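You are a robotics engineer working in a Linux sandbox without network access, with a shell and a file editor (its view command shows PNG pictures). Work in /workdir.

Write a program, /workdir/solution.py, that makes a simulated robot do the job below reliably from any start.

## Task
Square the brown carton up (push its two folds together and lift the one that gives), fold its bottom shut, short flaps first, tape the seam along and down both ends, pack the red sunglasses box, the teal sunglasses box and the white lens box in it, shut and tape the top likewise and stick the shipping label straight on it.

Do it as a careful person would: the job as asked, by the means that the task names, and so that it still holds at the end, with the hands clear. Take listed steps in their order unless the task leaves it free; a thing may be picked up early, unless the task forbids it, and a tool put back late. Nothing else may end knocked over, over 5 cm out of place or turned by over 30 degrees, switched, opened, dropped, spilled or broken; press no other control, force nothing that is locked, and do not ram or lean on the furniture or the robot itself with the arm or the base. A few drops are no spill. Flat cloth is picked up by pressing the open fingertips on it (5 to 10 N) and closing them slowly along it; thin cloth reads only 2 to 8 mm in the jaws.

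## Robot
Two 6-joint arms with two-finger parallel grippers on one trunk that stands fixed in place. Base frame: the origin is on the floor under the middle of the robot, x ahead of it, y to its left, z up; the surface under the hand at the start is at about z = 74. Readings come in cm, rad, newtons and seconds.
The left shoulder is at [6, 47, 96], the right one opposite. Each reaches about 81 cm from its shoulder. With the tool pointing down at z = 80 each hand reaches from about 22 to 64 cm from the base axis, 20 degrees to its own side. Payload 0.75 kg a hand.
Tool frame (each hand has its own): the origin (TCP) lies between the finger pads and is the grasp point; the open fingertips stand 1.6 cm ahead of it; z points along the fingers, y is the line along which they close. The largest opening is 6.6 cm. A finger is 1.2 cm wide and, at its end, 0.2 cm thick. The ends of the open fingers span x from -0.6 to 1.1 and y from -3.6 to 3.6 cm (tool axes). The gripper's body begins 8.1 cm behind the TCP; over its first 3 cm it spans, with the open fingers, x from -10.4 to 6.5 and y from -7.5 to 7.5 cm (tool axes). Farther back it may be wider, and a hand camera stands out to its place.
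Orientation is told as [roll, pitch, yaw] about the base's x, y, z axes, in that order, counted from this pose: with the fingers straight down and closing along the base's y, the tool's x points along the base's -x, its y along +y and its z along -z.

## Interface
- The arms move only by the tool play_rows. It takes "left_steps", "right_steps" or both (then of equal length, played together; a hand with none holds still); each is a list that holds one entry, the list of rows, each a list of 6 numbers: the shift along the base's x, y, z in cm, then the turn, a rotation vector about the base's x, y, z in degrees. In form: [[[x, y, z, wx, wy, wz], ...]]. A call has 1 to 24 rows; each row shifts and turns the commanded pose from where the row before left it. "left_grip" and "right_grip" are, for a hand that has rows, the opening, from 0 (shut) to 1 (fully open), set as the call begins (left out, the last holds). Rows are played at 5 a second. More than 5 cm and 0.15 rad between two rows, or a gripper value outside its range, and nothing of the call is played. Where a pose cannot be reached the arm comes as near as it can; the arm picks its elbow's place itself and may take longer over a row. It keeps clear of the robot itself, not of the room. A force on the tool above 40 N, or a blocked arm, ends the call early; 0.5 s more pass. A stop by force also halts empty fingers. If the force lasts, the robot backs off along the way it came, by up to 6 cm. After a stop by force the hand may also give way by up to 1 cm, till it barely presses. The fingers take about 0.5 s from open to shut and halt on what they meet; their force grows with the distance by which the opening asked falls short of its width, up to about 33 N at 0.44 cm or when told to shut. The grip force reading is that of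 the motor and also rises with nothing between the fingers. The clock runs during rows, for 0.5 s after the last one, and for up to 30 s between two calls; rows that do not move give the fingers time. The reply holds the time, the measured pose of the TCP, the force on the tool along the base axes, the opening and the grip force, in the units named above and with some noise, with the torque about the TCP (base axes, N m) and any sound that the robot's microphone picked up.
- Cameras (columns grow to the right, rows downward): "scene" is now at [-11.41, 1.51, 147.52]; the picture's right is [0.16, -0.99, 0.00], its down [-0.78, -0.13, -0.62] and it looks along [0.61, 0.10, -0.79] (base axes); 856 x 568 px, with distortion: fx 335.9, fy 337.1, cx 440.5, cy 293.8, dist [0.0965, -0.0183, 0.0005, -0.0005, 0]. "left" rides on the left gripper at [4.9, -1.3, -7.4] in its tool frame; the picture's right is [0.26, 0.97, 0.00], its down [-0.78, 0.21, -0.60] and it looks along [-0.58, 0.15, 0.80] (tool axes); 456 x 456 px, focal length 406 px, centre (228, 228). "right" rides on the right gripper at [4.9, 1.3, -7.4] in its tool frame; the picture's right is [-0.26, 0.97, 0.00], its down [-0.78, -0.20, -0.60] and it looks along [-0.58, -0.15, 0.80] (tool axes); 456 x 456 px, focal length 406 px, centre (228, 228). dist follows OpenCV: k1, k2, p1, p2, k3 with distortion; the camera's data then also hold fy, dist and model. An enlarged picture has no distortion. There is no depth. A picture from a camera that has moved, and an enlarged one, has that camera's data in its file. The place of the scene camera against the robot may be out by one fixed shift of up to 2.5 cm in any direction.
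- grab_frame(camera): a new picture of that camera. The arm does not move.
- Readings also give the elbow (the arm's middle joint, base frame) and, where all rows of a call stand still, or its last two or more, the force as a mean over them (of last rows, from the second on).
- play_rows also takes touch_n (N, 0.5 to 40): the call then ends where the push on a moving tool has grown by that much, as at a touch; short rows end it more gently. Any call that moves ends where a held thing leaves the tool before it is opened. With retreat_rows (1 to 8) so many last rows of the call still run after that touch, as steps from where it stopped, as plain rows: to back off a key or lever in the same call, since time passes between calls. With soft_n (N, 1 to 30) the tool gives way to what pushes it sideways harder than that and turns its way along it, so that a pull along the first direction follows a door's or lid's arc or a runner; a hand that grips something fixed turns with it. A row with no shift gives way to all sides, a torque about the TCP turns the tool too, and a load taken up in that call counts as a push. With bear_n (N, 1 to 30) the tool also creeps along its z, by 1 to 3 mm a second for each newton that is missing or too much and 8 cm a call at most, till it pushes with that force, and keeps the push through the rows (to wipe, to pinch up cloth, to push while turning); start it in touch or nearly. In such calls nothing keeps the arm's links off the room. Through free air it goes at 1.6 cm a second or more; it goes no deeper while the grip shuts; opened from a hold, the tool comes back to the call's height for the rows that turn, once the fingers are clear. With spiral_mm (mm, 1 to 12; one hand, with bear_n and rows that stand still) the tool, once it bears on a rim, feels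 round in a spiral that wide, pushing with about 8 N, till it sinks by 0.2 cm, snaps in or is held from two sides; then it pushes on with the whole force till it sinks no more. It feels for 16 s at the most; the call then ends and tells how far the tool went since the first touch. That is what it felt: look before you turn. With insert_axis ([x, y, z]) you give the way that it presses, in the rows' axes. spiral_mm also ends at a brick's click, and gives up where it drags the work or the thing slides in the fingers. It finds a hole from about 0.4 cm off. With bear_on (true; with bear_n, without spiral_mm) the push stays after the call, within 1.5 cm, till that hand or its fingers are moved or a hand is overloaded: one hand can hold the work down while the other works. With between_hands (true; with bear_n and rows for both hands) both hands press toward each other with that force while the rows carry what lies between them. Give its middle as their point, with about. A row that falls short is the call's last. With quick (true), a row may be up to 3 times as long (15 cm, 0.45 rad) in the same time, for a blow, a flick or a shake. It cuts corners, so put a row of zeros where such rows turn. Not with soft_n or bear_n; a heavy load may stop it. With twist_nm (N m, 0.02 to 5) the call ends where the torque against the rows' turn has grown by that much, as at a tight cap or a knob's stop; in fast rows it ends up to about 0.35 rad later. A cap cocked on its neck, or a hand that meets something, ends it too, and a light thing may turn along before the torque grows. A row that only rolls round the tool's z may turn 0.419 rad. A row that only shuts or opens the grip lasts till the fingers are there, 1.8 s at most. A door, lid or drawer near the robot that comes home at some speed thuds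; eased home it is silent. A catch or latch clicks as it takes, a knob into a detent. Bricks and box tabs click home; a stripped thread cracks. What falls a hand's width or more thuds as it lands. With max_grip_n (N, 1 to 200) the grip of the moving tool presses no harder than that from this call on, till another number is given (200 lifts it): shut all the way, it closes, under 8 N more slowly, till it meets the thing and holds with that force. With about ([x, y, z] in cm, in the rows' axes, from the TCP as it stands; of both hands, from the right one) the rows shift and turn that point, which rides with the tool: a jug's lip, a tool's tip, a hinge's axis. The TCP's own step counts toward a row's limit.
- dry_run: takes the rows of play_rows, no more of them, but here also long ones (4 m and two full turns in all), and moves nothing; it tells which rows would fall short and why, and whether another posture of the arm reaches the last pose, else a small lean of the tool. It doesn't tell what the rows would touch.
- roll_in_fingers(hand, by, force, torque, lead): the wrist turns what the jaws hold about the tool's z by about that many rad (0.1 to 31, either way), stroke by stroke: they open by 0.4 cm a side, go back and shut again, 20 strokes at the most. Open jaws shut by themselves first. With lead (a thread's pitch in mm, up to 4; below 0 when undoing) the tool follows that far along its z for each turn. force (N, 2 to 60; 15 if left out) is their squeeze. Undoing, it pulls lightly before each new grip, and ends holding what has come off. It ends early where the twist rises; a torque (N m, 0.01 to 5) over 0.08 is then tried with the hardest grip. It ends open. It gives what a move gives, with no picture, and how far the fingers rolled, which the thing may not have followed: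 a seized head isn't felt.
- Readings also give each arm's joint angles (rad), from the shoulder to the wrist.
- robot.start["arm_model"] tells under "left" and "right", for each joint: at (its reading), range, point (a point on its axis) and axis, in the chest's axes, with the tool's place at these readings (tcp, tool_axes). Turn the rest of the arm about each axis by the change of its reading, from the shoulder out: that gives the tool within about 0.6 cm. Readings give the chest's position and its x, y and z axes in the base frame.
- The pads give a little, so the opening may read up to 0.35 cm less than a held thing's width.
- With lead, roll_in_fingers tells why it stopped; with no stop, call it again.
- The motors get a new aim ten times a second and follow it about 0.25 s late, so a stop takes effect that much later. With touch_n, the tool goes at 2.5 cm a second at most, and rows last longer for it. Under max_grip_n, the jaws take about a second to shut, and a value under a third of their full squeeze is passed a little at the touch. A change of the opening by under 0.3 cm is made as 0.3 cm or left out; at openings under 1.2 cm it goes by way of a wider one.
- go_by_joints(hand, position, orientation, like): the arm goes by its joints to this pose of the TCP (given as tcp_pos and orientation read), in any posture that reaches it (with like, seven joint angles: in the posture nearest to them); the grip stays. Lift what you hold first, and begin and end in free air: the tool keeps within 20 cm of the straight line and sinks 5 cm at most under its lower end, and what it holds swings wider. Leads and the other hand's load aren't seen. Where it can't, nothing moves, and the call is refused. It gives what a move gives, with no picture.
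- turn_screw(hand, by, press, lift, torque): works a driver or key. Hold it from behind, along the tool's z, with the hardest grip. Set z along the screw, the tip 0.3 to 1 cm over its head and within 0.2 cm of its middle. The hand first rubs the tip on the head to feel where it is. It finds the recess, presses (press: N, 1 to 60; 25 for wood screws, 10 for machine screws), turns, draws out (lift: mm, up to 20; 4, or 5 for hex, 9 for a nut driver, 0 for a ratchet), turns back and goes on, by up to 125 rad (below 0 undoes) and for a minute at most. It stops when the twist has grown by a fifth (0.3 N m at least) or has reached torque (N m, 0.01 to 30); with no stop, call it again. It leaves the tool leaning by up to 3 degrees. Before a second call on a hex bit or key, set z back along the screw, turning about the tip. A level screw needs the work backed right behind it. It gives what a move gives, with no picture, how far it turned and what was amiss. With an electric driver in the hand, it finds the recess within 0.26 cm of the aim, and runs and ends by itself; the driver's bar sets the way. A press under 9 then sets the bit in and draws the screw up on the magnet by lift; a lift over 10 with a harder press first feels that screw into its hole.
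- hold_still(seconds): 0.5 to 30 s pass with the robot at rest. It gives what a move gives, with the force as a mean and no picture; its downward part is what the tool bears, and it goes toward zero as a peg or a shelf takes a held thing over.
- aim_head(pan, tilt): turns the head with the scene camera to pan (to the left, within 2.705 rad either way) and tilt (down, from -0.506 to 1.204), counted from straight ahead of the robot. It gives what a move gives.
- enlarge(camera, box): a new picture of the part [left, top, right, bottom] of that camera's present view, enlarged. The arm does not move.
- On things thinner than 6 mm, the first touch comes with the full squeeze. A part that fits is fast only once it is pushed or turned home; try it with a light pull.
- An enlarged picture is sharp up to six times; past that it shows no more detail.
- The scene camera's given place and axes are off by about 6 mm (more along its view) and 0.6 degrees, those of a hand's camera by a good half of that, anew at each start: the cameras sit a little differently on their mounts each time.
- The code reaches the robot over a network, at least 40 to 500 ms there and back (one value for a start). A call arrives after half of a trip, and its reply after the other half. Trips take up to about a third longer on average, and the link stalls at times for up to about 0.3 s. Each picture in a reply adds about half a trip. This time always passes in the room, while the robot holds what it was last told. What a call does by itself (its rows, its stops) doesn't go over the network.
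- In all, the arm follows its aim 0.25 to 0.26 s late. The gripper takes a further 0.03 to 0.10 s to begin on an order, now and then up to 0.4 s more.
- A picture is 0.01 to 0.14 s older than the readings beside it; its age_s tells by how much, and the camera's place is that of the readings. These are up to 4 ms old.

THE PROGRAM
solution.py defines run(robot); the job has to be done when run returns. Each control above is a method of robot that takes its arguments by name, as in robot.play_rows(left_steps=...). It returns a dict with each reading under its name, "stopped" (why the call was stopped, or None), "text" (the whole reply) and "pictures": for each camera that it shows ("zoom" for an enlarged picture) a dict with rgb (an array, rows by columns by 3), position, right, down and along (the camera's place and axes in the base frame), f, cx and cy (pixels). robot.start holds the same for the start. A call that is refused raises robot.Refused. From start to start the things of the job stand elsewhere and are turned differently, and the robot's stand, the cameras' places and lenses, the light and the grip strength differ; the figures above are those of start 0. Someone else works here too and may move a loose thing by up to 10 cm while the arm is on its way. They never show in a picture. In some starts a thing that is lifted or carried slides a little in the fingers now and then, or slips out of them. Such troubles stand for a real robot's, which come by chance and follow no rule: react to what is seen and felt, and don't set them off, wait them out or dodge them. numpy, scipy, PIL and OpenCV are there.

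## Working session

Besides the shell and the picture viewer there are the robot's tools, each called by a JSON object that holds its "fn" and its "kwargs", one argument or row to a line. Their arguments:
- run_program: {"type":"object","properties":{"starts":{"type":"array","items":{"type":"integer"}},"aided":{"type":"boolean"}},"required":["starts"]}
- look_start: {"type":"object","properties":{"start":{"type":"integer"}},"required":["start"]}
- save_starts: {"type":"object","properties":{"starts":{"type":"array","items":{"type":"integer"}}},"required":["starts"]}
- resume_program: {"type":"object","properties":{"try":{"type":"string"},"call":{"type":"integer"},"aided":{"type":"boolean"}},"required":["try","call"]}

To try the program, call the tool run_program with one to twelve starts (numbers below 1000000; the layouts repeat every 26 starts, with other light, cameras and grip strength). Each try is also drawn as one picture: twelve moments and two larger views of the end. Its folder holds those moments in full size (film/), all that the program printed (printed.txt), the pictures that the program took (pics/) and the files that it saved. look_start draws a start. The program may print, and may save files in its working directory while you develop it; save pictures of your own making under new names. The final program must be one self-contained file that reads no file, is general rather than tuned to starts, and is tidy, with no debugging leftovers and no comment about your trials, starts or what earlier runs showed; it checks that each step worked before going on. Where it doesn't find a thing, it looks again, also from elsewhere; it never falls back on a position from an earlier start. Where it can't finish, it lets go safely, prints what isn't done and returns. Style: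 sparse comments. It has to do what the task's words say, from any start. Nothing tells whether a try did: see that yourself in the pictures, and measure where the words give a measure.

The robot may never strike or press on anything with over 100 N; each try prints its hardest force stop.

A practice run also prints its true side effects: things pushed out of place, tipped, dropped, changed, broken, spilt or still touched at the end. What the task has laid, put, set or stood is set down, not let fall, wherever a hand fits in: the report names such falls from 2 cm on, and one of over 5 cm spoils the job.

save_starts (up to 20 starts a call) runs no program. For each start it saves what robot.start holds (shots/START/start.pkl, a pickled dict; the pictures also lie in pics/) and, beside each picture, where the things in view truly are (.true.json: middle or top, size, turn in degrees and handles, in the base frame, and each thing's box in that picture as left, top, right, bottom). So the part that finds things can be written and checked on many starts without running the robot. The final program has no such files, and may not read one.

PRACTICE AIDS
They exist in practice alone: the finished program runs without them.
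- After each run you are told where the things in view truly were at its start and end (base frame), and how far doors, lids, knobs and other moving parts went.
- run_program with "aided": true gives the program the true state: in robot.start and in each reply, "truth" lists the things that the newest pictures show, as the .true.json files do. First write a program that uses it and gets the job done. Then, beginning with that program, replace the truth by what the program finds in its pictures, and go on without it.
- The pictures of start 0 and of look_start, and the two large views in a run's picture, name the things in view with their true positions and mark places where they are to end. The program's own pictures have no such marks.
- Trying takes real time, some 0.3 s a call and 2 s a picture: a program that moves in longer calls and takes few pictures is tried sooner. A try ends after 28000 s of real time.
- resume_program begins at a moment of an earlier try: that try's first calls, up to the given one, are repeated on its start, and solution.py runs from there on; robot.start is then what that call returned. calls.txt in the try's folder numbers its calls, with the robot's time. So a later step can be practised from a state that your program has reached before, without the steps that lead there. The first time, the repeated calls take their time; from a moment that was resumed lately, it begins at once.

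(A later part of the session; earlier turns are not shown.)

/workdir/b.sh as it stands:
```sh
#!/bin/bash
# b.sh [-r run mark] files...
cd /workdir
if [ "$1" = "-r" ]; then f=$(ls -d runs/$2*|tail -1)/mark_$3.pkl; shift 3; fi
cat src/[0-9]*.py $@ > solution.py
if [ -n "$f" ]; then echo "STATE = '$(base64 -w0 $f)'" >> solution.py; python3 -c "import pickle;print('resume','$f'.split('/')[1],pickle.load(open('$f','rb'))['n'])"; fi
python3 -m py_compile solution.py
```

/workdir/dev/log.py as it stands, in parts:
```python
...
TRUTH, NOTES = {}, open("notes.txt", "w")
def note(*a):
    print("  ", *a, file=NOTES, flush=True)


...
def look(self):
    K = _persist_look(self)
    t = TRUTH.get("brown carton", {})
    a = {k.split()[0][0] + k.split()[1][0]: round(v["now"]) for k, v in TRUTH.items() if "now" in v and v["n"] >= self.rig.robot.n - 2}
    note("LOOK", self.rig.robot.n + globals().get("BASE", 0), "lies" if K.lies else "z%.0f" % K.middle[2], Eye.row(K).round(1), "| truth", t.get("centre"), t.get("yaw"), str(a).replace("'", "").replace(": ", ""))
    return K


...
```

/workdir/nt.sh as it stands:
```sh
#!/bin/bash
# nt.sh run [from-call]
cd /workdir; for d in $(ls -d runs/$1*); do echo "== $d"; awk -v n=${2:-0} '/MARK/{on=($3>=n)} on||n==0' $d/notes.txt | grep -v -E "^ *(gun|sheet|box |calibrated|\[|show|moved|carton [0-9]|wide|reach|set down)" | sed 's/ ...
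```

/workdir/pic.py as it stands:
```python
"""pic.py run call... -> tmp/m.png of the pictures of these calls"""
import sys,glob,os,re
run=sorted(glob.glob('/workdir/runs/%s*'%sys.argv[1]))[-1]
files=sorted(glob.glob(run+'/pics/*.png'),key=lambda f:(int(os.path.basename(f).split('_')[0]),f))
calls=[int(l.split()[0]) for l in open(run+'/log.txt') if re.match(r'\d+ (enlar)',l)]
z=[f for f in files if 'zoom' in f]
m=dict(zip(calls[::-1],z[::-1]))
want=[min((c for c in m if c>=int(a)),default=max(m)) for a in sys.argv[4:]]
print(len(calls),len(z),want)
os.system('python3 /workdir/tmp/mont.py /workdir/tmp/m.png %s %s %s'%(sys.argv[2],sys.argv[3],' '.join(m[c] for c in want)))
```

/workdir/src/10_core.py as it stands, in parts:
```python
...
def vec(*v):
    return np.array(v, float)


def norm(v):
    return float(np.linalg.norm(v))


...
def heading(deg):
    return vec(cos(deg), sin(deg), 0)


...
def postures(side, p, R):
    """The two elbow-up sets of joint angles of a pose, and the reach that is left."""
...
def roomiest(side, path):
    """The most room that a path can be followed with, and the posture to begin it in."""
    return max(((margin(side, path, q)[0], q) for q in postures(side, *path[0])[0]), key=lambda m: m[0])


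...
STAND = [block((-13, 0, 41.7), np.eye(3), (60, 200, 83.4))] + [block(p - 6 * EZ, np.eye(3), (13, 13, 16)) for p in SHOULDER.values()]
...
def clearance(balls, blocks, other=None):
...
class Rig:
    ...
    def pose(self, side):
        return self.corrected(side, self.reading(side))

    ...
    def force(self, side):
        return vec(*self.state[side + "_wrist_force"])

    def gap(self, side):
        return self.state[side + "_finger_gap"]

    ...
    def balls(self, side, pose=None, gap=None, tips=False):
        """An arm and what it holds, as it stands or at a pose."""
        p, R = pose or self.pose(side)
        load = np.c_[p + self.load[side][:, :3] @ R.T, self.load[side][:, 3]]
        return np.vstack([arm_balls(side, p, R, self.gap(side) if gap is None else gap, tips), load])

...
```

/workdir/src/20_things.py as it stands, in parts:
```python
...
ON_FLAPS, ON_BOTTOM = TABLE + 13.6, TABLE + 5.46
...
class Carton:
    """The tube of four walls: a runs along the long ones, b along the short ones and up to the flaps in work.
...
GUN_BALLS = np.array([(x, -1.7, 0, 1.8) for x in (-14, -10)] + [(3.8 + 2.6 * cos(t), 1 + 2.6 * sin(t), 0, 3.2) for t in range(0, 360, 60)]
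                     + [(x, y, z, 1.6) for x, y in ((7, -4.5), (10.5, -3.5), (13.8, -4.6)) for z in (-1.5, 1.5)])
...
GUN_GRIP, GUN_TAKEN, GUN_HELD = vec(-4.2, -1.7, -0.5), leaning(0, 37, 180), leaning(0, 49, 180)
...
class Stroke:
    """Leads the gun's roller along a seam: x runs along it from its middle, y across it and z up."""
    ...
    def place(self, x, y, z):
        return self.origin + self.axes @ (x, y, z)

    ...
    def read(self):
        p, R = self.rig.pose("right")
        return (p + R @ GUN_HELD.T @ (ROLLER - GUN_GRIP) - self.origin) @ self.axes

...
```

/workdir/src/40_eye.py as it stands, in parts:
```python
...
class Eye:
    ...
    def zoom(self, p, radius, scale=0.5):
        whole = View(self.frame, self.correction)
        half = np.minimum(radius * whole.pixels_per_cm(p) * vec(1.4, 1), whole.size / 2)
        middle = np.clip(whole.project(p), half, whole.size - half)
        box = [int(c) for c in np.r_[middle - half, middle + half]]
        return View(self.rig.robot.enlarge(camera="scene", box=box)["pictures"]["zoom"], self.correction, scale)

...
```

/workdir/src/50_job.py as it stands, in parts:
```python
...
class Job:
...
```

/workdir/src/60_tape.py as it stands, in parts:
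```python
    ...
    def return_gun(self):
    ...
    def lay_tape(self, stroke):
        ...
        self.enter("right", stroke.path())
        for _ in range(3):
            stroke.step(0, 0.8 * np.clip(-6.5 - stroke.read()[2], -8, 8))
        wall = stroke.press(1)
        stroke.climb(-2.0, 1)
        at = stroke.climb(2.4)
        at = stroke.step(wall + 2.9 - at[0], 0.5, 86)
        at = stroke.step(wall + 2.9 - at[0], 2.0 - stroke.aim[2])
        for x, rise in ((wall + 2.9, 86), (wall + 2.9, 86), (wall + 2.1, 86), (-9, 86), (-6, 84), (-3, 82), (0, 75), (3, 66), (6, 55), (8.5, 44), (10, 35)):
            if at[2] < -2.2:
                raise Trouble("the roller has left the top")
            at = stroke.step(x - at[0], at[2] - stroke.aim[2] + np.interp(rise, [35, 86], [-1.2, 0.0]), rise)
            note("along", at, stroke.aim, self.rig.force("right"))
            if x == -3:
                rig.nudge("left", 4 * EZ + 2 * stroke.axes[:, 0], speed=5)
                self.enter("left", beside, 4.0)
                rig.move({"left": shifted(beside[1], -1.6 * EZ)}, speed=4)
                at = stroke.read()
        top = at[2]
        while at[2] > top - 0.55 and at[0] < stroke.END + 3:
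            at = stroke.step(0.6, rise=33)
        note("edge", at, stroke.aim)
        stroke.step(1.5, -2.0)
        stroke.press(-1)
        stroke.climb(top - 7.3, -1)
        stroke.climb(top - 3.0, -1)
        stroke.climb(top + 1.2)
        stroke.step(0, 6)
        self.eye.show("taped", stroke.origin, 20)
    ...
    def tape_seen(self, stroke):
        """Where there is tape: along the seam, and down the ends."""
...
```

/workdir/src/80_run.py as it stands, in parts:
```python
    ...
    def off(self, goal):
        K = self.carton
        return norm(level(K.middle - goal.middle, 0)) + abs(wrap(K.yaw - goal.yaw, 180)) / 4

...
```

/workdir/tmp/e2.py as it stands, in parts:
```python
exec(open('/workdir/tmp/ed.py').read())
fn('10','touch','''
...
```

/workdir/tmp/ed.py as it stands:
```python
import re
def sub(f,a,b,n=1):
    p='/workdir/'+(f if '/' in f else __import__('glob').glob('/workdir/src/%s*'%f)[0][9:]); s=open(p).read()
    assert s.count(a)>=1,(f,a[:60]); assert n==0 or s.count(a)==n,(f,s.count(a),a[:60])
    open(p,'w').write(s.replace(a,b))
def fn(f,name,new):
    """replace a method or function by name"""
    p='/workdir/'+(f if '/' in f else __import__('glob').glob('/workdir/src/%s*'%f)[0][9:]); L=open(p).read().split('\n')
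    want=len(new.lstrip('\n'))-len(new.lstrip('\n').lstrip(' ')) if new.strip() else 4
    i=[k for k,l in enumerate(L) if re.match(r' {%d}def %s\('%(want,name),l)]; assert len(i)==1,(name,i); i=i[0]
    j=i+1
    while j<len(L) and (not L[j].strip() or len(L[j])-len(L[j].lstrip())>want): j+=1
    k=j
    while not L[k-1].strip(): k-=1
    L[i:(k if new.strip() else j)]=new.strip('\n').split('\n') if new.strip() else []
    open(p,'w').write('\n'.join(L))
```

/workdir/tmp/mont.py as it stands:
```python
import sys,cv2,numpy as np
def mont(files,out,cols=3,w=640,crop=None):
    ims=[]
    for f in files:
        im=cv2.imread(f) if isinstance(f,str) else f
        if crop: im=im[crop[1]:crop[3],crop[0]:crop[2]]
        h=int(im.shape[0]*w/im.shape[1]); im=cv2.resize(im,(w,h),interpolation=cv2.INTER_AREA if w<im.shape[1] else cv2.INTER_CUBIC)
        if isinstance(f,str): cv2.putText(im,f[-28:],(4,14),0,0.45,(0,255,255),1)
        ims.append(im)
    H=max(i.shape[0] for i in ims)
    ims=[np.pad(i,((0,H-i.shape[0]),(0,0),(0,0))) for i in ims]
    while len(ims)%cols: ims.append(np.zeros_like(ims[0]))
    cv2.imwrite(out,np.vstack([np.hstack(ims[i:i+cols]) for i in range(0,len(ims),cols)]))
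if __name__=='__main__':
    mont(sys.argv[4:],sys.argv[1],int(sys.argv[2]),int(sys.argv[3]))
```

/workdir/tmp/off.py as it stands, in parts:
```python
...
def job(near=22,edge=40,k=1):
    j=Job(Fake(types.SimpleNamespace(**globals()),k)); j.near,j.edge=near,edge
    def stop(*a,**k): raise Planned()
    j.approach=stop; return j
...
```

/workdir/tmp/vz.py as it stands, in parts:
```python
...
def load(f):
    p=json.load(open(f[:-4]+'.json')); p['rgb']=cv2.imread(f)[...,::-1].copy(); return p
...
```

View /workdir/tmp/m.png

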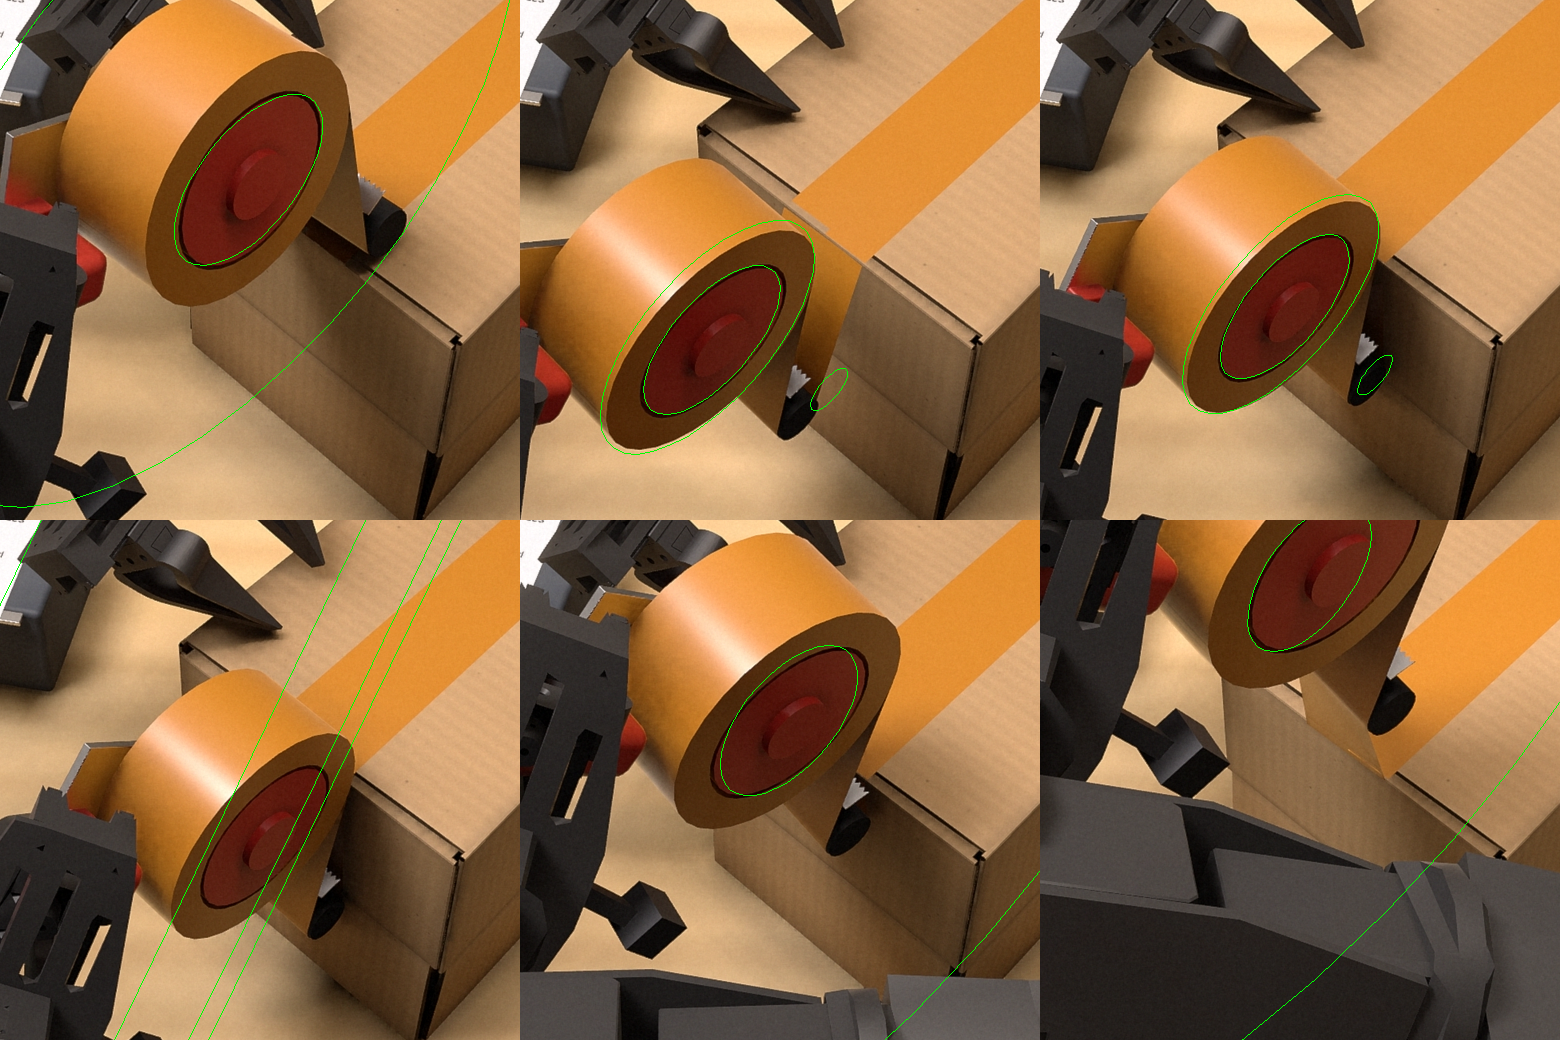

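```bash
cd /workdir && cat tmp/m1.py; sed -n '1,110p' src/50_job.py
```

```text
exec(open('/workdir/tmp/off.py').read())
H=ON_FLAPS if sys.argv[1]=='b' else ON_BOTTOM
def C(x,y,yaw,s,l1,l2): return Carton(vec(x,y,H),heading(yaw),flaps=dict(zip(FLAPS,(s,s,l1,l2))))
def bend(j,which,w):
    N.clear()
    try: j.bend_long(which,w)
    except Planned: pass
    return max(min(n[2],n[3]) for n in N if len(n)==5)
for x in (38,41,44):
  for y in (-17,-14,-11):
    out=[]
    for yaw in (-55,-47,-39,-31):
        j=job(26,40); j.enter=lambda *a,**k:None; r=[]
        j.carton=C(x,y,yaw,0,0,0); r.append(room(j.fold))
        j.carton=C(x,y,yaw,48,0,0); r.append(room(j.tuck,134))
        j.carton=C(x,y,yaw,78,0,0); r.append(bend(j,[-1,1],True))
        j.carton=C(x,y,yaw,86,0,39); r.append(bend(j,[-1],False))
        j.carton=C(x,y,yaw,86,41,38); r.append(room(j.press_long))
        r.append(roomiest('right',Stroke(j.rig,j.carton).path())[0]/10)
        out.append(' '.join('%3d'%min(20,max(-99,round(10*v))) for v in r))
    print(x,y,' | '.join(out),flush=True)


# ---------------------------------------------------------------- the job

REST = {"left": (vec(27, 52, 108), DOWN), "right": (vec(27, -52, 108), DOWN)}


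def slope(R, way):
    """How far the shut fingers' face toward way overhangs (above 0) or slopes back, for each cm of height."""
    edges = np.array([(x, y, -1) for x in (0.16, -0.4) for y in (-0.45, 0.45)]) @ R.T
    return (edges @ way / np.maximum(edges[:, 2], 0.05)).max()


def arc(pose_at, start, end, step=12.0):
    return [pose_at(t) for t in np.linspace(start, end, int(abs(end - start) / step) + 2)[1:]]


class Job:
    def __init__(self, robot):
        self.rig = Rig(robot)
        self.eye = Eye(self.rig)
        self.near, self.edge = 17.0, 40.0
        self.carton, self.label, self.taped = None, None, 0
        self.items, self.parked, self.packed = {}, set(), set()
        self.done, self.cramped, self.seen = [], False, []

    # ------------------------------------------------------------ moving about

    def around(self, *without):
        """All that the arms have to keep clear of: the stand, the leaflet, the wall with its shelf, and the things."""
        found = [*STAND, block((self.near + 58.5, self.edge - 60, TABLE + 8), turn(EY, 20), (21, 66, 34))]
        found += [block((self.near + x + 20, 0, z), np.eye(3), (40, 300, h)) for x, z, h in ((62, 100, 120), (39, 150, 34))]
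        for name, item in self.items.items():
            if name not in without:
                found += item.blocks()
        return found + ([] if "carton" in without or self.carton is None else self.carton.blocks())

    def plan(self, side, options, blocks, gap=0.0, others=None):
        best = choose(side, options, blocks, gap, others)
        if best is None or best[0] < 0:
            raise NoWay("the %s arm finds no way to work there" % side)
        note("plan", side, round(best[0], 2), best[-1] if isinstance(best[-1], tuple) else "")
        return best[1] if len(best) == 2 else best[1:]

    @property
    def packing_place(self):
        x = max(33, self.near + 11)
        return Carton(vec(x, 47 - np.sqrt(55.5 ** 2 - (x - 6) ** 2), ON_BOTTOM), heading(-60))

    def enter(self, side, path, gap=None):
        self.rig.travel(side, path, self.around(), gap)

    def approach(self, paths, gap):
        """Brings the hands to the start of their paths, and makes sure that the carton is still where it was."""
        for side, path in paths.items():
            self.enter(side, path, gap)
        if self.eye.carton_moved(self.carton):
            raise Trouble("the carton has been moved")

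    def expect(self, kind, angle):
        self.carton.flaps.update({flap: max(t, angle) for flap, t in self.carton.flaps.items() if flap[0] == kind})

    def pinch(self, poses):
        """Shuts the fingers on flaps while the hands go to these poses."""
        rig = self.rig
        rig.move(poses, speed=4, gaps=dict.fromkeys(poses, 0), max_grip_n=200)
        rig.move(poses)
        note("pinch", [rig.gap(side) for side in poses])
        self.eye.show("pinched")
        if min(rig.gap(side) for side in poses) < 0.1:
            raise Trouble("the fingers have missed a flap")

    def rest(self, *sides):
        for side in sides or SIDES:
            self.enter(side, [REST[side]])

    def peek(self, side, target, toward=EZ, far=32):
        """The view of a hand's camera onto a point, from about this direction."""
        k = 1 if side == "left" else -1
        lens, sight = vec(4.9, -1.3 * k, -7.4), tool(vec(-0.58, 0.15 * k, 0.8), EY)
        options = []
        for (yaw, tilt), roll in product([(0, 0), *product(range(0, 360, 60), (0.2, 0.5))], range(0, 360, 45)):
            R = tool(-toward - tilt * heading(yaw), heading(roll))
            options.append((3 * tilt, [(target - far * R[:, 2] - R @ sight.T @ lens, R @ sight.T)]))
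        self.enter(side, self.plan(side, options, self.around(), OPEN), OPEN)
        return self.eye.hand(side)

    def views(self, side):
        """The scene camera's view, and then others from a hand over its half of the table."""
        yield self.eye.scene()
        for x, y in product((14, 34), (14, 36) if side == "left" else (92, 70)):
            try:
                yield self.peek(side, vec(self.near + x, self.edge - y, TABLE), far=40)
            except NoWay:
                continue

    def find(self, side, what, finder):
        for view in self.views(side):
            found = finder(view)
            if found:
                return found
        raise Trouble("%s isn't to be seen" % what)

    def find_gun(self):
        self.items["gun"] = self.find("right", "the tape gun", self.eye.gun)

    def find_label(self):
        self.label = self.find("left", "the label", self.eye.label_on_feeder)
        self.items["feeder"] = Item(self.label.at(1.4, 0, 0), self.label.yaw, FEEDER)
```

```bash
cd /workdir && cat src/80_run.py; grep -h -A12 '"red tape gun"' shots/3/pics/*scene*.true.json | tr -d ' \n' | cut -c1-600
```

```text
    # ------------------------------------------------------------ the steps: each looks, does what is missing and tells when all is done

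    def showings(self, side, view):
        """Varied poses in which the shut fingertips stand out against the table, in an order that is quick to go through."""
        dice, found = np.random.default_rng(0), []
        blocks = self.around() + [block((50, 0, TABLE), np.eye(3), (70, 200, 19))]
        dark = ndimage.maximum_filter(blur(view.colour("black"), 1), int(7 * view.pixels_per_cm(vec(40, 0, TABLE))))
        for _ in range(4000):
            p = dice.uniform((24, -60, 86), (50, 25, 102))
            ray, z = unit(p - view.origin), leaning(dice.uniform(-180, 180), dice.uniform(10, 90))[:, 2]
            behind = view.on_plane(view.project(p), TABLE)
            if abs(z @ ray) > cos(45) or view.at(dark, p) > 0.7 or behind[0] > self.near + 46 or not 4 < self.edge - behind[1] < 116:
                continue
            for pose in (tip(p, tool(z, k * np.cross(z, ray))) for k in (1, -1)):
                balls, q = arm_balls(side, *pose)[6:], postures(side, *pose)[0][0]
                d = balls[:, :3] - p
                hiding = (d @ ray < 0) & (np.linalg.norm(np.cross(d, ray), axis=1) < balls[:, 3] + 2.5)
                if not hiding.any() and margin(side, [pose], q)[0] > 20 and merit(side, [pose], blocks, floor=1.5) > 1.5:
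                    found.append((q[3], pose))
                    break
            if len(found) == 14:
                break
        return [pose for _, pose in sorted(found, key=lambda f: f[0])], blocks

    def calibrate(self):
        rig = self.rig
        rig.state = rig.robot.aim_head(pan=0.0, tilt=0.9)
        self.rest()
        self.near, self.edge = self.eye.table()
        view = self.eye.scene()
        for side in SIDES:
            poses, blocks = self.showings(side, view)
            for pose in poses:
                try:
                    rig.travel(side, [pose], blocks, 0)
                except NoWay:
                    continue
                self.eye.fingertips(side)
            self.rest(side)
        if min(sum(s[0] == side for s in self.eye.sightings) for side in SIDES) < 5:
            raise Trouble("the fingertips aren't to be seen")
        self.eye.calibrate()
        self.near, self.edge = self.eye.table()
        return True

    def look(self):
        self.rest()
        mishaps = [Carton.lying(PLACE, -90, 90 if self.taped else 20, self.taped > 0), station(ON_BOTTOM if self.taped else ON_FLAPS)]
        self.carton = self.eye.carton(self.carton or Carton.lying(PLACE, -90, 2), self.seen + mishaps[:1 + len(self.seen)])
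        self.seen = [self.carton]
        return self.carton

    def off(self, goal):
        K = self.carton
        return norm(level(K.middle - goal.middle, 0)) + abs(wrap(K.yaw - goal.yaw, 180)) / 4

    def prepare(self):
        K = self.look()
        self.find_gun()
        self.find_label()
        self.find_boxes()
        goal = self.flat_spot()
        if self.make_room(goal):
            return False
        if norm(level(goal.centre - K.middle, 0)) < 1:
            return True
        self.shift_flat(goal)

    def stand(self):
        K = self.look()
        if K.up[2] > 0.5:
            return True
        if K.corner < 65:
            self.open_up(0.33)
            self.carton = K = self.eye.carton(self.carton)
        if K.corner >= 14:
            self.stand_up([Carton(vec(max(38, self.near + 13), y, ON_FLAPS), heading(yaw), corner=45) for y, yaw in ((-5, -62), (-7, -50), (-2, -76), (-5, -76))])

    def shut(self):
        K = self.look()
        goal, cramped, self.cramped = station(K.middle[2]), self.cramped, False
        short, long = ([K.flaps[kind, k] for k in (-1, 1)] for kind in ("short", "long"))
        if K.lies:
            self.turn_over() if self.taped else self.stand()
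        elif max(short) < 20 and (abs(K.corner - 90) > 4 or self.off(goal) > 3.5 - 2 * cramped):
            self.square(goal)
        elif self.off(goal) > 7 - 5 * cramped:
            self.shift(goal)
        elif min(short) < 22:
            self.fold()
        elif min(short) < 66 and max(long) < 25 and self.done.count("tuck") < 2:
            self.tuck(134 if K.middle[2] == ON_FLAPS else 127)
        elif min(long) < 25 and "press" not in self.done:
            self.bend_long([k for k in (-1, 1) if K.flaps["long", k] < 25], max(long) < 25)
        elif self.done.count("press") < 1 + (min(long) < 42):
            self.press_long()
        else:
            return True

    def tape(self):
        K = self.look()
        stroke, goal, cramped, self.cramped = Stroke(self.rig, K), station(K.middle[2]), self.cramped, False
        found = self.tape_seen(stroke)
        if found.all():
            self.taped += 1
            return True
        if found[:12].sum() < 4:
            if self.off(goal) > 2 and (cramped or roomiest("right", stroke.path())[0] < 10):
                return self.shift(goal)
            if self.done[-1:] == ["tape"]:
                return self.press_long()
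        self.take_gun()
        self.done.append("tape")
        self.lay_tape(stroke)
        self.return_gun()

    def turn_over(self):
        K, P = self.look(), self.packing_place
        if K.middle[2] == ON_BOTTOM:
            return True
        if K.middle[2] == ON_FLAPS:
            return self.tip_over()
        W = station(ON_BOTTOM)
        self.stand_up([Carton(P.middle + t * (W.middle - P.middle), heading(P.yaw + t * wrap(W.yaw - P.yaw, 180))) for t in (0, 0.3, 0.6, 1)])

    def fill(self):
        K = self.look()
        if self.off(self.packing_place) > 3 and len(self.packed) < len(BOXES):
            return self.square(self.packing_place)
        if set(BOXES) - set(self.items):
            self.packed = self.eye.inside(self.peek("left", K.middle, far=28), K)
            self.rest()
        missing = [name for name in BOXES if name not in self.packed]
        if not missing:
            return True
        self.find_boxes()
        try:
            self.pack(missing[0], LANES[missing[0]])
        except NoWay:
            if missing[0] not in self.items:
                raise
            self.park(missing[0], self.work_zones())

    def stick(self):
        K = self.look()
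        label = self.eye.label_on(K)
        if label:
            self.rub_label(label)
            return True
        self.find_label()
        goal = self.label_place(-1)
        self.lay_label(goal, self.take_label(self.label, goal))

    def let_go(self):
        """Puts down what the hands hold and takes them away."""
        rig = self.rig
        if "gun" not in self.items and rig.gap("right") > 1:
            rig.nudge("right", 8 * EZ, speed=5)
            self.return_gun()
        for side in SIDES:
            rig.grip(side, max(3.0, min(OPEN, rig.gap(side) + 2)))
            rig.load[side] = np.zeros((0, 4))
        self.rest()

    def persist(self, step, rounds):
        troubles = 0
        for _ in range(rounds):
            try:
                mark(self, step.__name__)
                if step():
                    return self.done.clear()
            except Trouble as trouble:
                print("%s: %s" % (step.__name__, trouble))
                note("TROUBLE", self.rig.robot.n, trouble)
                troubles, self.cramped = troubles + 1, isinstance(trouble, NoWay)
                if troubles > TROUBLES:
                    raise
                self.let_go()
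        raise Trouble("it doesn't come right")

    def steps(self):
        return [("find the hands in the camera's view", self.calibrate, 2), ("make room for the work", self.prepare, 12), ("square the carton up", self.stand, 6),
                ("fold the bottom shut", self.shut, 14), ("tape the bottom", self.tape, 12),
                ("turn the carton over", self.turn_over, 6), ("pack the boxes", self.fill, 14),
                ("fold the top shut", self.shut, 14), ("tape the top", self.tape, 12), ("stick the label on", self.stick, 6)]
```

```bash
cd /workdir && cat > tmp/g6.py <<'E'
exec(open('/workdir/tmp/off.py').read())
for H in (ON_FLAPS,ON_BOTTOM):
  for x,y,yaw in ((41,-14.3,-45),(38,-10.2,-43),(38,-14,-43),(44,-14,-45),(44,-11,-45),(41,-14,-55),(41,-14,-35),(38,-17,-50)):
    j=job(26,40); K=Carton(vec(x,y,H),heading(yaw)); S=Stroke(j.rig,K); e=S.END; out=[]
    j.rig.load["right"] = np.c_[(GUN_BALLS[:, :3] - GUN_GRIP) @ GUN_HELD, GUN_BALLS[:, 3]]
    for r in (33,25,18,10):
        path=S.path()[:5]+[S.pose(e,0,1,r),S.pose(e+1,0,-6,r)]
        out.append('%3d/%4.1f'%(roomiest('right',path)[0],clearance(j.rig.balls('right',path[-1],2.2),STAND)))
    print(round(H),x,y,yaw,out,postures('right',*path[-1])[0][0].round(),round(postures('right',*path[-1])[1],1))
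E
python3 tmp/g6.py; python3 -c "
import json,glob
for f in glob.glob('/workdir/shots/3/pics/*scene*.true.json'):
    d=json.load(open(f)); print([t for t in (d if isinstance(d,list) else d.get('things',d)) if 'gun' in str(t)])"
```

```text
88 41 -14.3 -45 [' 30/10.2', ' 23/ 9.4', ' 17/ 7.5', ' 10/ 4.0'] [ 97.  60.  49. -79.  98.  27.] 3.2
88 38 -10.2 -43 [' 19/ 8.0', ' 11/ 7.1', '  5/ 6.3', ' -6/ 4.0'] [100.  76.  16. -82. 102.  10.] 0.0
88 38 -14 -43 [' 32/ 8.0', ' 25/ 7.1', ' 18/ 6.3', ' 11/ 4.0'] [101.  58.  52. -78.  99.  29.] 3.8
88 44 -14 -45 [' 15/12.6', ' 15/10.5', ' 15/ 7.5', ' 10/ 4.0'] [ 94.  60.  49. -80.  95.  26.] 3.2
88 44 -11 -45 [' 11/12.6', ' 10/10.5', '  5/ 7.5', ' -3/ 4.0'] [ 94.  74.  21. -82.  97.  12.] 0.2
88 41 -14 -55 ['-12/12.2', '-22/10.5', '-29/ 7.5', '-40/ 4.0'] [ 92.  78.  11. -82. 105.   8.] -3.6
88 41 -14 -35 ['  0/ 8.8', '  0/ 7.9', '  0/ 7.1', '  0/ 4.0'] [102.  46.  78. -81.  91.  40.] 9.9
88 38 -17 -50 [' 29/ 9.0', ' 21/ 8.1', ' 15/ 7.4', '  7/ 4.0'] [ 98.  63.  43. -78. 103.  25.] 2.2
79 41 -14.3 -45 [' 24/ 4.8', ' 16/ 2.3', '  9/-0.6', '  0/-4.1'] [ 97.  70.  45. -79.  96.  33.] 2.7
79 38 -10.2 -43 [' 17/ 3.6', '  8/ 2.3', '  0/-0.6', '-16/-4.1'] [100.  86.  11. -81. 101.  16.] -0.5
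79 38 -14 -43 [' 26/ 3.6', ' 18/ 2.3', ' 10/-0.6', '  1/-4.1'] [101.  68.  49. -77.  98.  35.] 3.2
79 44 -14 -45 [' 24/ 4.8', ' 16/ 2.3', '  9/-0.6', '  0/-4.1'] [ 94.  70.  45. -80.  94.  33.] 2.7
79 44 -11 -45 [' 17/ 4.8', '  8/ 2.3', '  0/-0.6', '-16/-4.1'] [ 94.  86.  11. -82.  96.  15.] -0.3
79 41 -14 -55 ['  6/ 4.8', '-11/ 2.3', '-27/-0.6', '-45/-4.1'] [ 92.  86.  11. -80. 104.  16.] -4.1
79 41 -14 -35 [' 33/ 4.5', ' 28/ 2.3', ' 21/-0.6', ' 14/-4.1'] [102.  56.  76. -81.  89.  48.] 9.3
79 38 -17 -50 [' 23/ 4.8', ' 15/ 2.3', '  7/-0.6', ' -2/-4.1'] [ 98.  73.  39. -77. 102.  31.] 1.7
[]
```

```bash
cd /workdir && cat > dev/x.py <<'E'
import pickle
REC=[]
_step=Stroke.step
def step(self,*a,**k):
    at=_step(self,*a,**k)
    if at[0]>9.5 or len(REC)<6:
        E=JOB[0].eye; v=E.zoom(self.place(at[0],0,at[2]+5),14,1.0); t=TRUTH.get("red tape gun",{})
        REC.append(dict(n=self.rig.robot.n,pose=self.rig.pose("right"),view=dict(v.__dict__,rgb=v.rgb.astype(np.uint8)),truth=t,origin=self.origin,axes=self.axes))
        if len(REC)==1: note(t)
        c=vec(*t["centre"]); h=np.ravel([x for k,x in t.items() if "handle" in k and not isinstance(x,dict)] or [list(x.values()) for k,x in t.items() if "handle" in k])[:3]
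        d=(c-h)@self.axes
        note("S",self.rig.robot.n,at,self.aim,(self.rig.force("right")@self.axes).round(),self.rig.gap("right"),(c-self.origin)@self.axes,"rise",round(np.degrees(np.arctan2(-d[2],-d[0]))-10.25,1),"swing",round(np.degrees(np.arcsin(d[1]/norm(d))),1))
    return at
Stroke.step=step
JOB=[]
_lay=Job.lay_tape
def lay(self,s):
    JOB.append(self)
    try:
        _lay(self,s); self.return_gun(); self.look(); self.tape_seen(s)
    finally:
        pickle.dump(REC,open("rec.pkl","wb"))
    raise SystemExit
Job.lay_tape=lay
E
cat > tmp/e1.py <<'E'
exec(open('/workdir/tmp/ed.py').read())
sub('60',"(3, 66), (6, 55), (8.5, 44), (10, 35)):","(3, 62), (6, 48), (8.5, 36), (10, 26)):")
sub('60',"at = stroke.step(0.6, rise=33)","at = stroke.step(0.6, rise=23)")
E
python3 tmp/e1.py && ./b.sh -r 083_start3 461 dev/log.py dev/x.py
```

```text
resume 083_start3 461
```

{"fn": "resume_program", "kwargs": {
  "try": "083_start3",
  "call": 461,
  "aided": true
}}

```text
start 3: the program ran to its end; ended at 1223 s after 160 calls; force stops 0; side effects: none; picture: runs/085_start3/film.png
truly, at the start (base frame, cm): brown carton middle [36.1, -19.7, 74.2], turned -96.0 degrees; red sunglasses box middle [41.6, 1.4, 76.1], turned -11.0 degrees; brown carton inside top [31.7, -19.2, 82.8], turned -96.0 degrees; teal sunglasses box middle [32.8, 22.2, 76.1], turned 84.0 degrees; white lens box middle [60.5, -5.2, 76.0], turned 81.0 degrees; shipping label middle [50.1, 18.3, 81.5], turned -101.0 degrees; brown carton left wall middle [36.5, -16.2, 74.9], turned to 2.0 degrees (shut 90.0, open 0.0); brown carton left top flap middle [45.4, -17.2, 74.9], turned to 0.0 degrees (shut 90.0, open 0.0); brown carton left bottom flap middle [27.6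, -15.2, 74.9], turned to 0.0 degrees (shut 90.0, open 0.0); brown carton front top flap middle [45.4, -20.7, 74.2], turned to 0.0 degrees (shut 90.0, open 0.0); brown carton front bottom flap middle [26.8, -18.6, 74.2], turned to 0.0 degrees (shut 90.0, open 0.0); brown carton back wall middle [34.2, -36.6, 75.2], turned to 178.0 degrees (shut 90.0, open 0.0); brown carton back top flap middle [43.6, -37.6, 75.2], turned to 0.0 degrees (shut 90.0, open 0.0); brown carton back bottom flap middle [24.9, -35.5, 75.2], turned to 0.0 degrees (shut 90.0, open 0.0); label feeder middle [52.7, 17.8, 77.7], turned -101.0 degrees; carton leaflet middle [76.3, -23.7, 87.3], turned -88.0 degrees
truly, at the end (base frame, cm): brown carton middle [33.3, -17.0, 87.6], turned -40.0 degrees; red sunglasses box middle [50.4, 31.3, 76.1], turned 2.0 degrees; brown carton inside top [38.8, -10.4, 92.1], turned -40.0 degrees; teal sunglasses box middle [30.2, 31.2, 76.1], turned 2.0 degrees; white lens box middle [27.0, 19.6, 76.0], turned 112.0 degrees; shipping label middle [50.1, 18.3, 81.5], turned -101.0 degrees; red tape gun middle [49.2, -54.8, 76.9], turned -1.0 degrees; brown carton front bottom flap middle [36.0, -13.7, 92.7], turned to 90.2 degrees (shut 90.0, open 0.0); brown carton right bottom flap middle [45.0, -15.4, 92.3], turned to 90.0 degrees (shut 90.0, open 0.0); brown carton right wall middle [48.3, -18.3, 87.6], turned to 88.8 degrees (shut 90.0, open 0.0)
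truly, parts that move: brown carton left wall turns from 90 (shut) to 0 (open) degrees: 2 at the start, 2 to 89.2 on the way, 88.8 at the end; brown carton left top flap turns from 90 (shut) to 0 (open) degrees: 0 at the start, -1.1 to 1.9 on the way, 1.4 at the end; brown carton left bottom flap turns from 90 (shut) to 0 (open) degrees: 0 at the start, 0 to 90.1 on the way, 90 at the end; brown carton front top flap turns from 90 (shut) to 0 (open) degrees: 0 at the start, 0 to 4.2 on the way, 0.7 at the end; brown carton front bottom flap turns from 90 (shut) to 0 (open) degrees: 0 at the start, 0 to 90.3 on the way, 90.2 at the end; brown carton back wall turns from 90 (shut) to 0 (open) degrees: 178 at the start, 90.8 to 178 on the way, 91.2 at the end; brown carton back top flap turns from 90 (shut) to 0 (open) degrees: 0 at the start, -2.6 to 2.2 on the way, 0.6 at the end; brown carton back bottom flap turns from 90 (shut) to 0 (open) degrees: 0 at the start, 0 to 90.3 on the way, 90.3 at the end
```

```bash
cd /workdir && ./nt.sh 085 | grep -v along | cut -c1-260
```

```text
== runs/085_start3
@462 LOOK 465 z88 [38.1 -10.2 -42.6 89.5 85.9 86.8 52.6 55.6] | truth [32.5, -16.6, 87.6] -42.0 {fb53, rb88}
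 tape [0 0 0 0 0 0 0 0 0 0 0 0 0 0]
 plan right 1.29 
 gap gun 2.21
 plan left 2.0 
 plan left 2.0 
 {'name': 'red tape gun', 'centre': [56.4, -27.0, 100.5], 'size': [30.7, 12.5, 5.8], 'yaw': 151.0, 'tilt': 87, 'foot_top_z': [84.1, 116.9], 'handles': [[56.9, -26.8, 110.
 S 29 [-17.32 0.31 -4.4] [-17.51 -0.17 -2.4 100] [-1 -2 -3] 2.18 [-24.79 -0.02 7.44] rise 81.2 swing 2.9
 S 31 [-17.41 0.11 -5.72] [-17.51 -0.33 -4.08 100] [-2 -2 -3] 2.18 [-24.87 -0.08 6.14] rise 80.7 swing 2.5
 S 33 [-17.33 0.05 -6.32] [-17.51 -0.38 -4.7 100] [-1 -1 -2] 2.18 [-24.72 -0.09 5.54] rise 81.2 swing 2.9
 S 35 [-15.34 0.23 -7.75] [-15.69 -0.41 -4.7 100] [-3 -4 -4] 2.18 [-22.96 -0.24 3.94] rise 82.0 swing 3.7
 S 37 [-14.73 0.17 -7.74] [-15.09 -0.52 -4.7 100] [-4 -5 -4] 2.18 [-22.33 -0.33 4.04] rise 82.0 swing 3.7
 S 39 [-14.29 0.03 -7.72] [-14.49 -0.6 -4.7 100] [-3 -4 -4] 2.18 [-21.84 -0.42 4.04] rise 81.6 swing 4.2
 wall [-12.13 -0.08 -7.78] [-10.29 -0.85 -4.7 100]
 climbed [-11.87 -0.09 -1.99] [-10.36 -0.95 1.44 100]
 climbed [-11.14 -0.19 2.5] [-10.36 -0.62 4.94 100]
 S 76 [10.14 0.04 -0.96] [10.62 0.23 -1.17 26] [-4 2 2] 2.42 [19.82 0.62 9.54] rise -6.0 swing 1.6
 S 78 [10.72 0.05 -1.09] [11.22 0.21 -1.17 23] [-6 3 2] 2.42 [20.89 0.65 8.94] rise -8.4 swing 2.0
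 S 80 [11.42 0.05 -1.07] [11.82 0.19 -1.17 23] [-5 3 2] 2.42 [21.59 0.62 8.94] rise -9.0 swing 2.0
 S 82 [11.95 0.14 -1.1] [12.42 0.16 -1.17 23] [-6 3 2] 2.42 [22.16 0.74 8.94] rise -9.0 swing 2.4
 S 84 [12.62 0.03 -1.1] [13.02 0.09 -1.17 23] [-6 4 2] 2.42 [22.86 0.57 8.84] rise -8.4 swing 2.4
 S 86 [13.2 0.02 -1.09] [13.62 0.08 -1.17 23] [-6 4 0] 2.42 [23.43 0.54 8.94] rise -9.0 swing 2.0
 S 88 [13.76 -0.02 -1.11] [14.22 0.07 -1.17 23] [-6 4 1] 2.42 [24 0.52 8.84] rise -8.4 swing 2.4
 S 90 [14.72 -0.04 -1.2] [14.82 0.08 -1.17 23] [-5 4 2] 2.42 [24.99 0.62 8.74] rise -8.4 swing 2.0
 S 92 [15.93 0.1 -2.79] [15.42 0.1 -1.17 23] [-6 4 -4] 2.29 [25.8 1.36 5.94] rise 8.9 swing 6.1
 edge [15.93 0.1 -2.79] [15.42 0.1 -1.17 23]
 S 94 [16.93 0.3 -5.01] [16.92 0.05 -3.17 23] [-4 2 -4] 2.29 [26.73 1.53 3.74] rise 8.9 swing 6.1
 S 96 [15.71 0.36 -6.79] [15.51 -0.1 -3.17 23] [7 -5 -5] 2.29 [25.87 1.29 1.64] rise 6.3 swing 7.0
 S 98 [15.17 0.15 -6.64] [14.91 -0.28 -3.17 23] [7 -6 -5] 2.29 [25.36 1.1 1.74] rise 6.4 swing 6.6
 S 100 [14.46 0.02 -6.62] [14.31 -0.35 -3.17 23] [7 -5 -5] 2.29 [24.65 0.98 1.84] rise 6.3 swing 7.0
 S 102 [13.89 0.05 -6.68] [13.71 -0.36 -3.17 23] [7 -5 -5] 2.29 [24.09 1.01 1.74] rise 7.0 swing 6.6
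 S 104 [13.53 0.06 -6.65] [13.11 -0.39 -3.17 23] [9 -5 -5] 2.29 [23.66 1.03 1.84] rise 7.0 swing 6.6
 S 106 [13.47 -0.01 -6.63] [12.51 -0.42 -3.17 23] [9 -4 -4] 2.29 [23.6 1.1 1.94] rise 7.7 swing 6.2
 S 108 [13.26 -0.01 -6.42] [11.91 -0.41 -3.17 23] [11 -5 -4] 2.31 [23.32 1.25 2.14] rise 8.9 swing 6.1
 wall [13.26 -0.01 -6.42] [11.91 -0.41 -3.17 23]
 S 110 [13.11 0.02 -7.38] [11.76 -0.41 -4.28 23] [12 -4 -3] 2.34 [23.11 1.33 1.14] rise 9.6 swing 6.6
 S 112 [12.91 -0 -7.7] [11.61 -0.42 -4.81 23] [11 -4 -2] 2.34 [22.9 1.41 0.74] rise 10.0 swing 6.9
 S 114 [12.84 -0.11 -7.7] [11.41 -0.42 -5.31 23] [14 -3 0] 2.34 [22.9 1.41 0.74] rise 10.3 swing 7.0
 S 116 [12.84 -0.17 -7.74] [11.34 -0.36 -5.81 23] [15 -4 2] 2.34 [22.91 1.55 0.74] rise 9.6 swing 7.4
 S 118 [12.9 -0.27 -7.87] [11.34 -0.28 -6.31 23] [14 -4 2] 2.34 [22.97 1.48 0.64] rise 9.6 swing 6.6
 S 120 [12.66 0.06 -8.72] [11.4 -0.14 -6.81 23] [7 -2 -2] 2.31 [22.63 1.71 -0.06] rise 10.3 swing 7.9
 climbed [12.66 0.06 -8.72] [11.4 -0.14 -6.81 23]
 S 122 [12.49 0.13 -8.62] [11.16 -0.17 -5.31 23] [7 -1 -4] 2.34 [22.49 1.71 -0.06] rise 10.2 swing 8.2
 S 124 [12.15 0.1 -8.1] [10.99 -0.23 -3.81 23] [4 -1 -8] 2.42 [22.2 1.58 0.24] rise 12.2 swing 9.1
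 S 126 [11.9 0.14 -6.53] [10.65 -0.29 -2.31 23] [5 0 -7] 2.47 [22.13 1.66 1.74] rise 13.1 swing 10.0
 S 128 [11.75 -0.03 -5.09] [10.4 -0.35 -0.81 23] [4 -1 -7] 2.5 [21.99 1.66 3.14] rise 13.9 swing 11.2
 S 130 [11.62 -0.12 -4.43] [10.25 -0.34 -0.13 23] [5 -3 -8] 2.52 [21.92 1.6 3.74] rise 14.4 swing 11.2
 S 132 [11.5 -0.11 -3.82] [10.12 -0.28 0.37 23] [7 -2 -7] 2.55 [21.85 1.67 4.34] rise 15.2 swing 11.6
 climbed [11.5 -0.11 -3.82] [10.12 -0.28 0.37 23]
 S 134 [11.48 -0.06 -2.47] [10.12 -0.22 1.87 23] [4 -1 -8] 2.55 [21.85 1.67 5.64] rise 15.4 swing 12.1
 S 136 [11.44 -0.09 -0.92] [10.12 -0.19 3.37 23] [3 -1 -6] 2.55 [21.85 1.67 7.24] rise 14.6 swing 12.5
 S 138 [11.46 -0.08 -0.01] [10.12 -0.15 4.07 23] [2 -0 -7] 2.55 [21.85 1.67 8.04] rise 15.2 swing 12.5
 S 140 [11.43 -0.08 0.56] [10.12 -0.11 4.57 23] [2 -1 -6] 2.55 [21.92 1.6 8.64] rise 14.6 swing 12.5
 climbed [11.43 -0.08 0.56] [10.12 -0.11 4.57 23]
 S 142 [10.9 -0.26 8.92] [10.12 -0.07 10.57 23] [-5 4 -6] 2.34 [20.98 1.28 17.54] rise 10.3 swing 8.7
 LOOK 620 z88 [38.7 -10.6 -41.4 89.5 91.6 42.7 22.8 67.4] | truth [33.3, -17.0, 87.6] -40.0 {fb90, rb90, rw89}
 tape [1 1 1 1 1 1 1 1 1 1 0 0 0 0]
```

```bash
cd /workdir && python3 pic.py 085 3 520 76 88 92 108 142 160
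```

```text
47 48 [76, 88, 92, 108, 142, 160]
```

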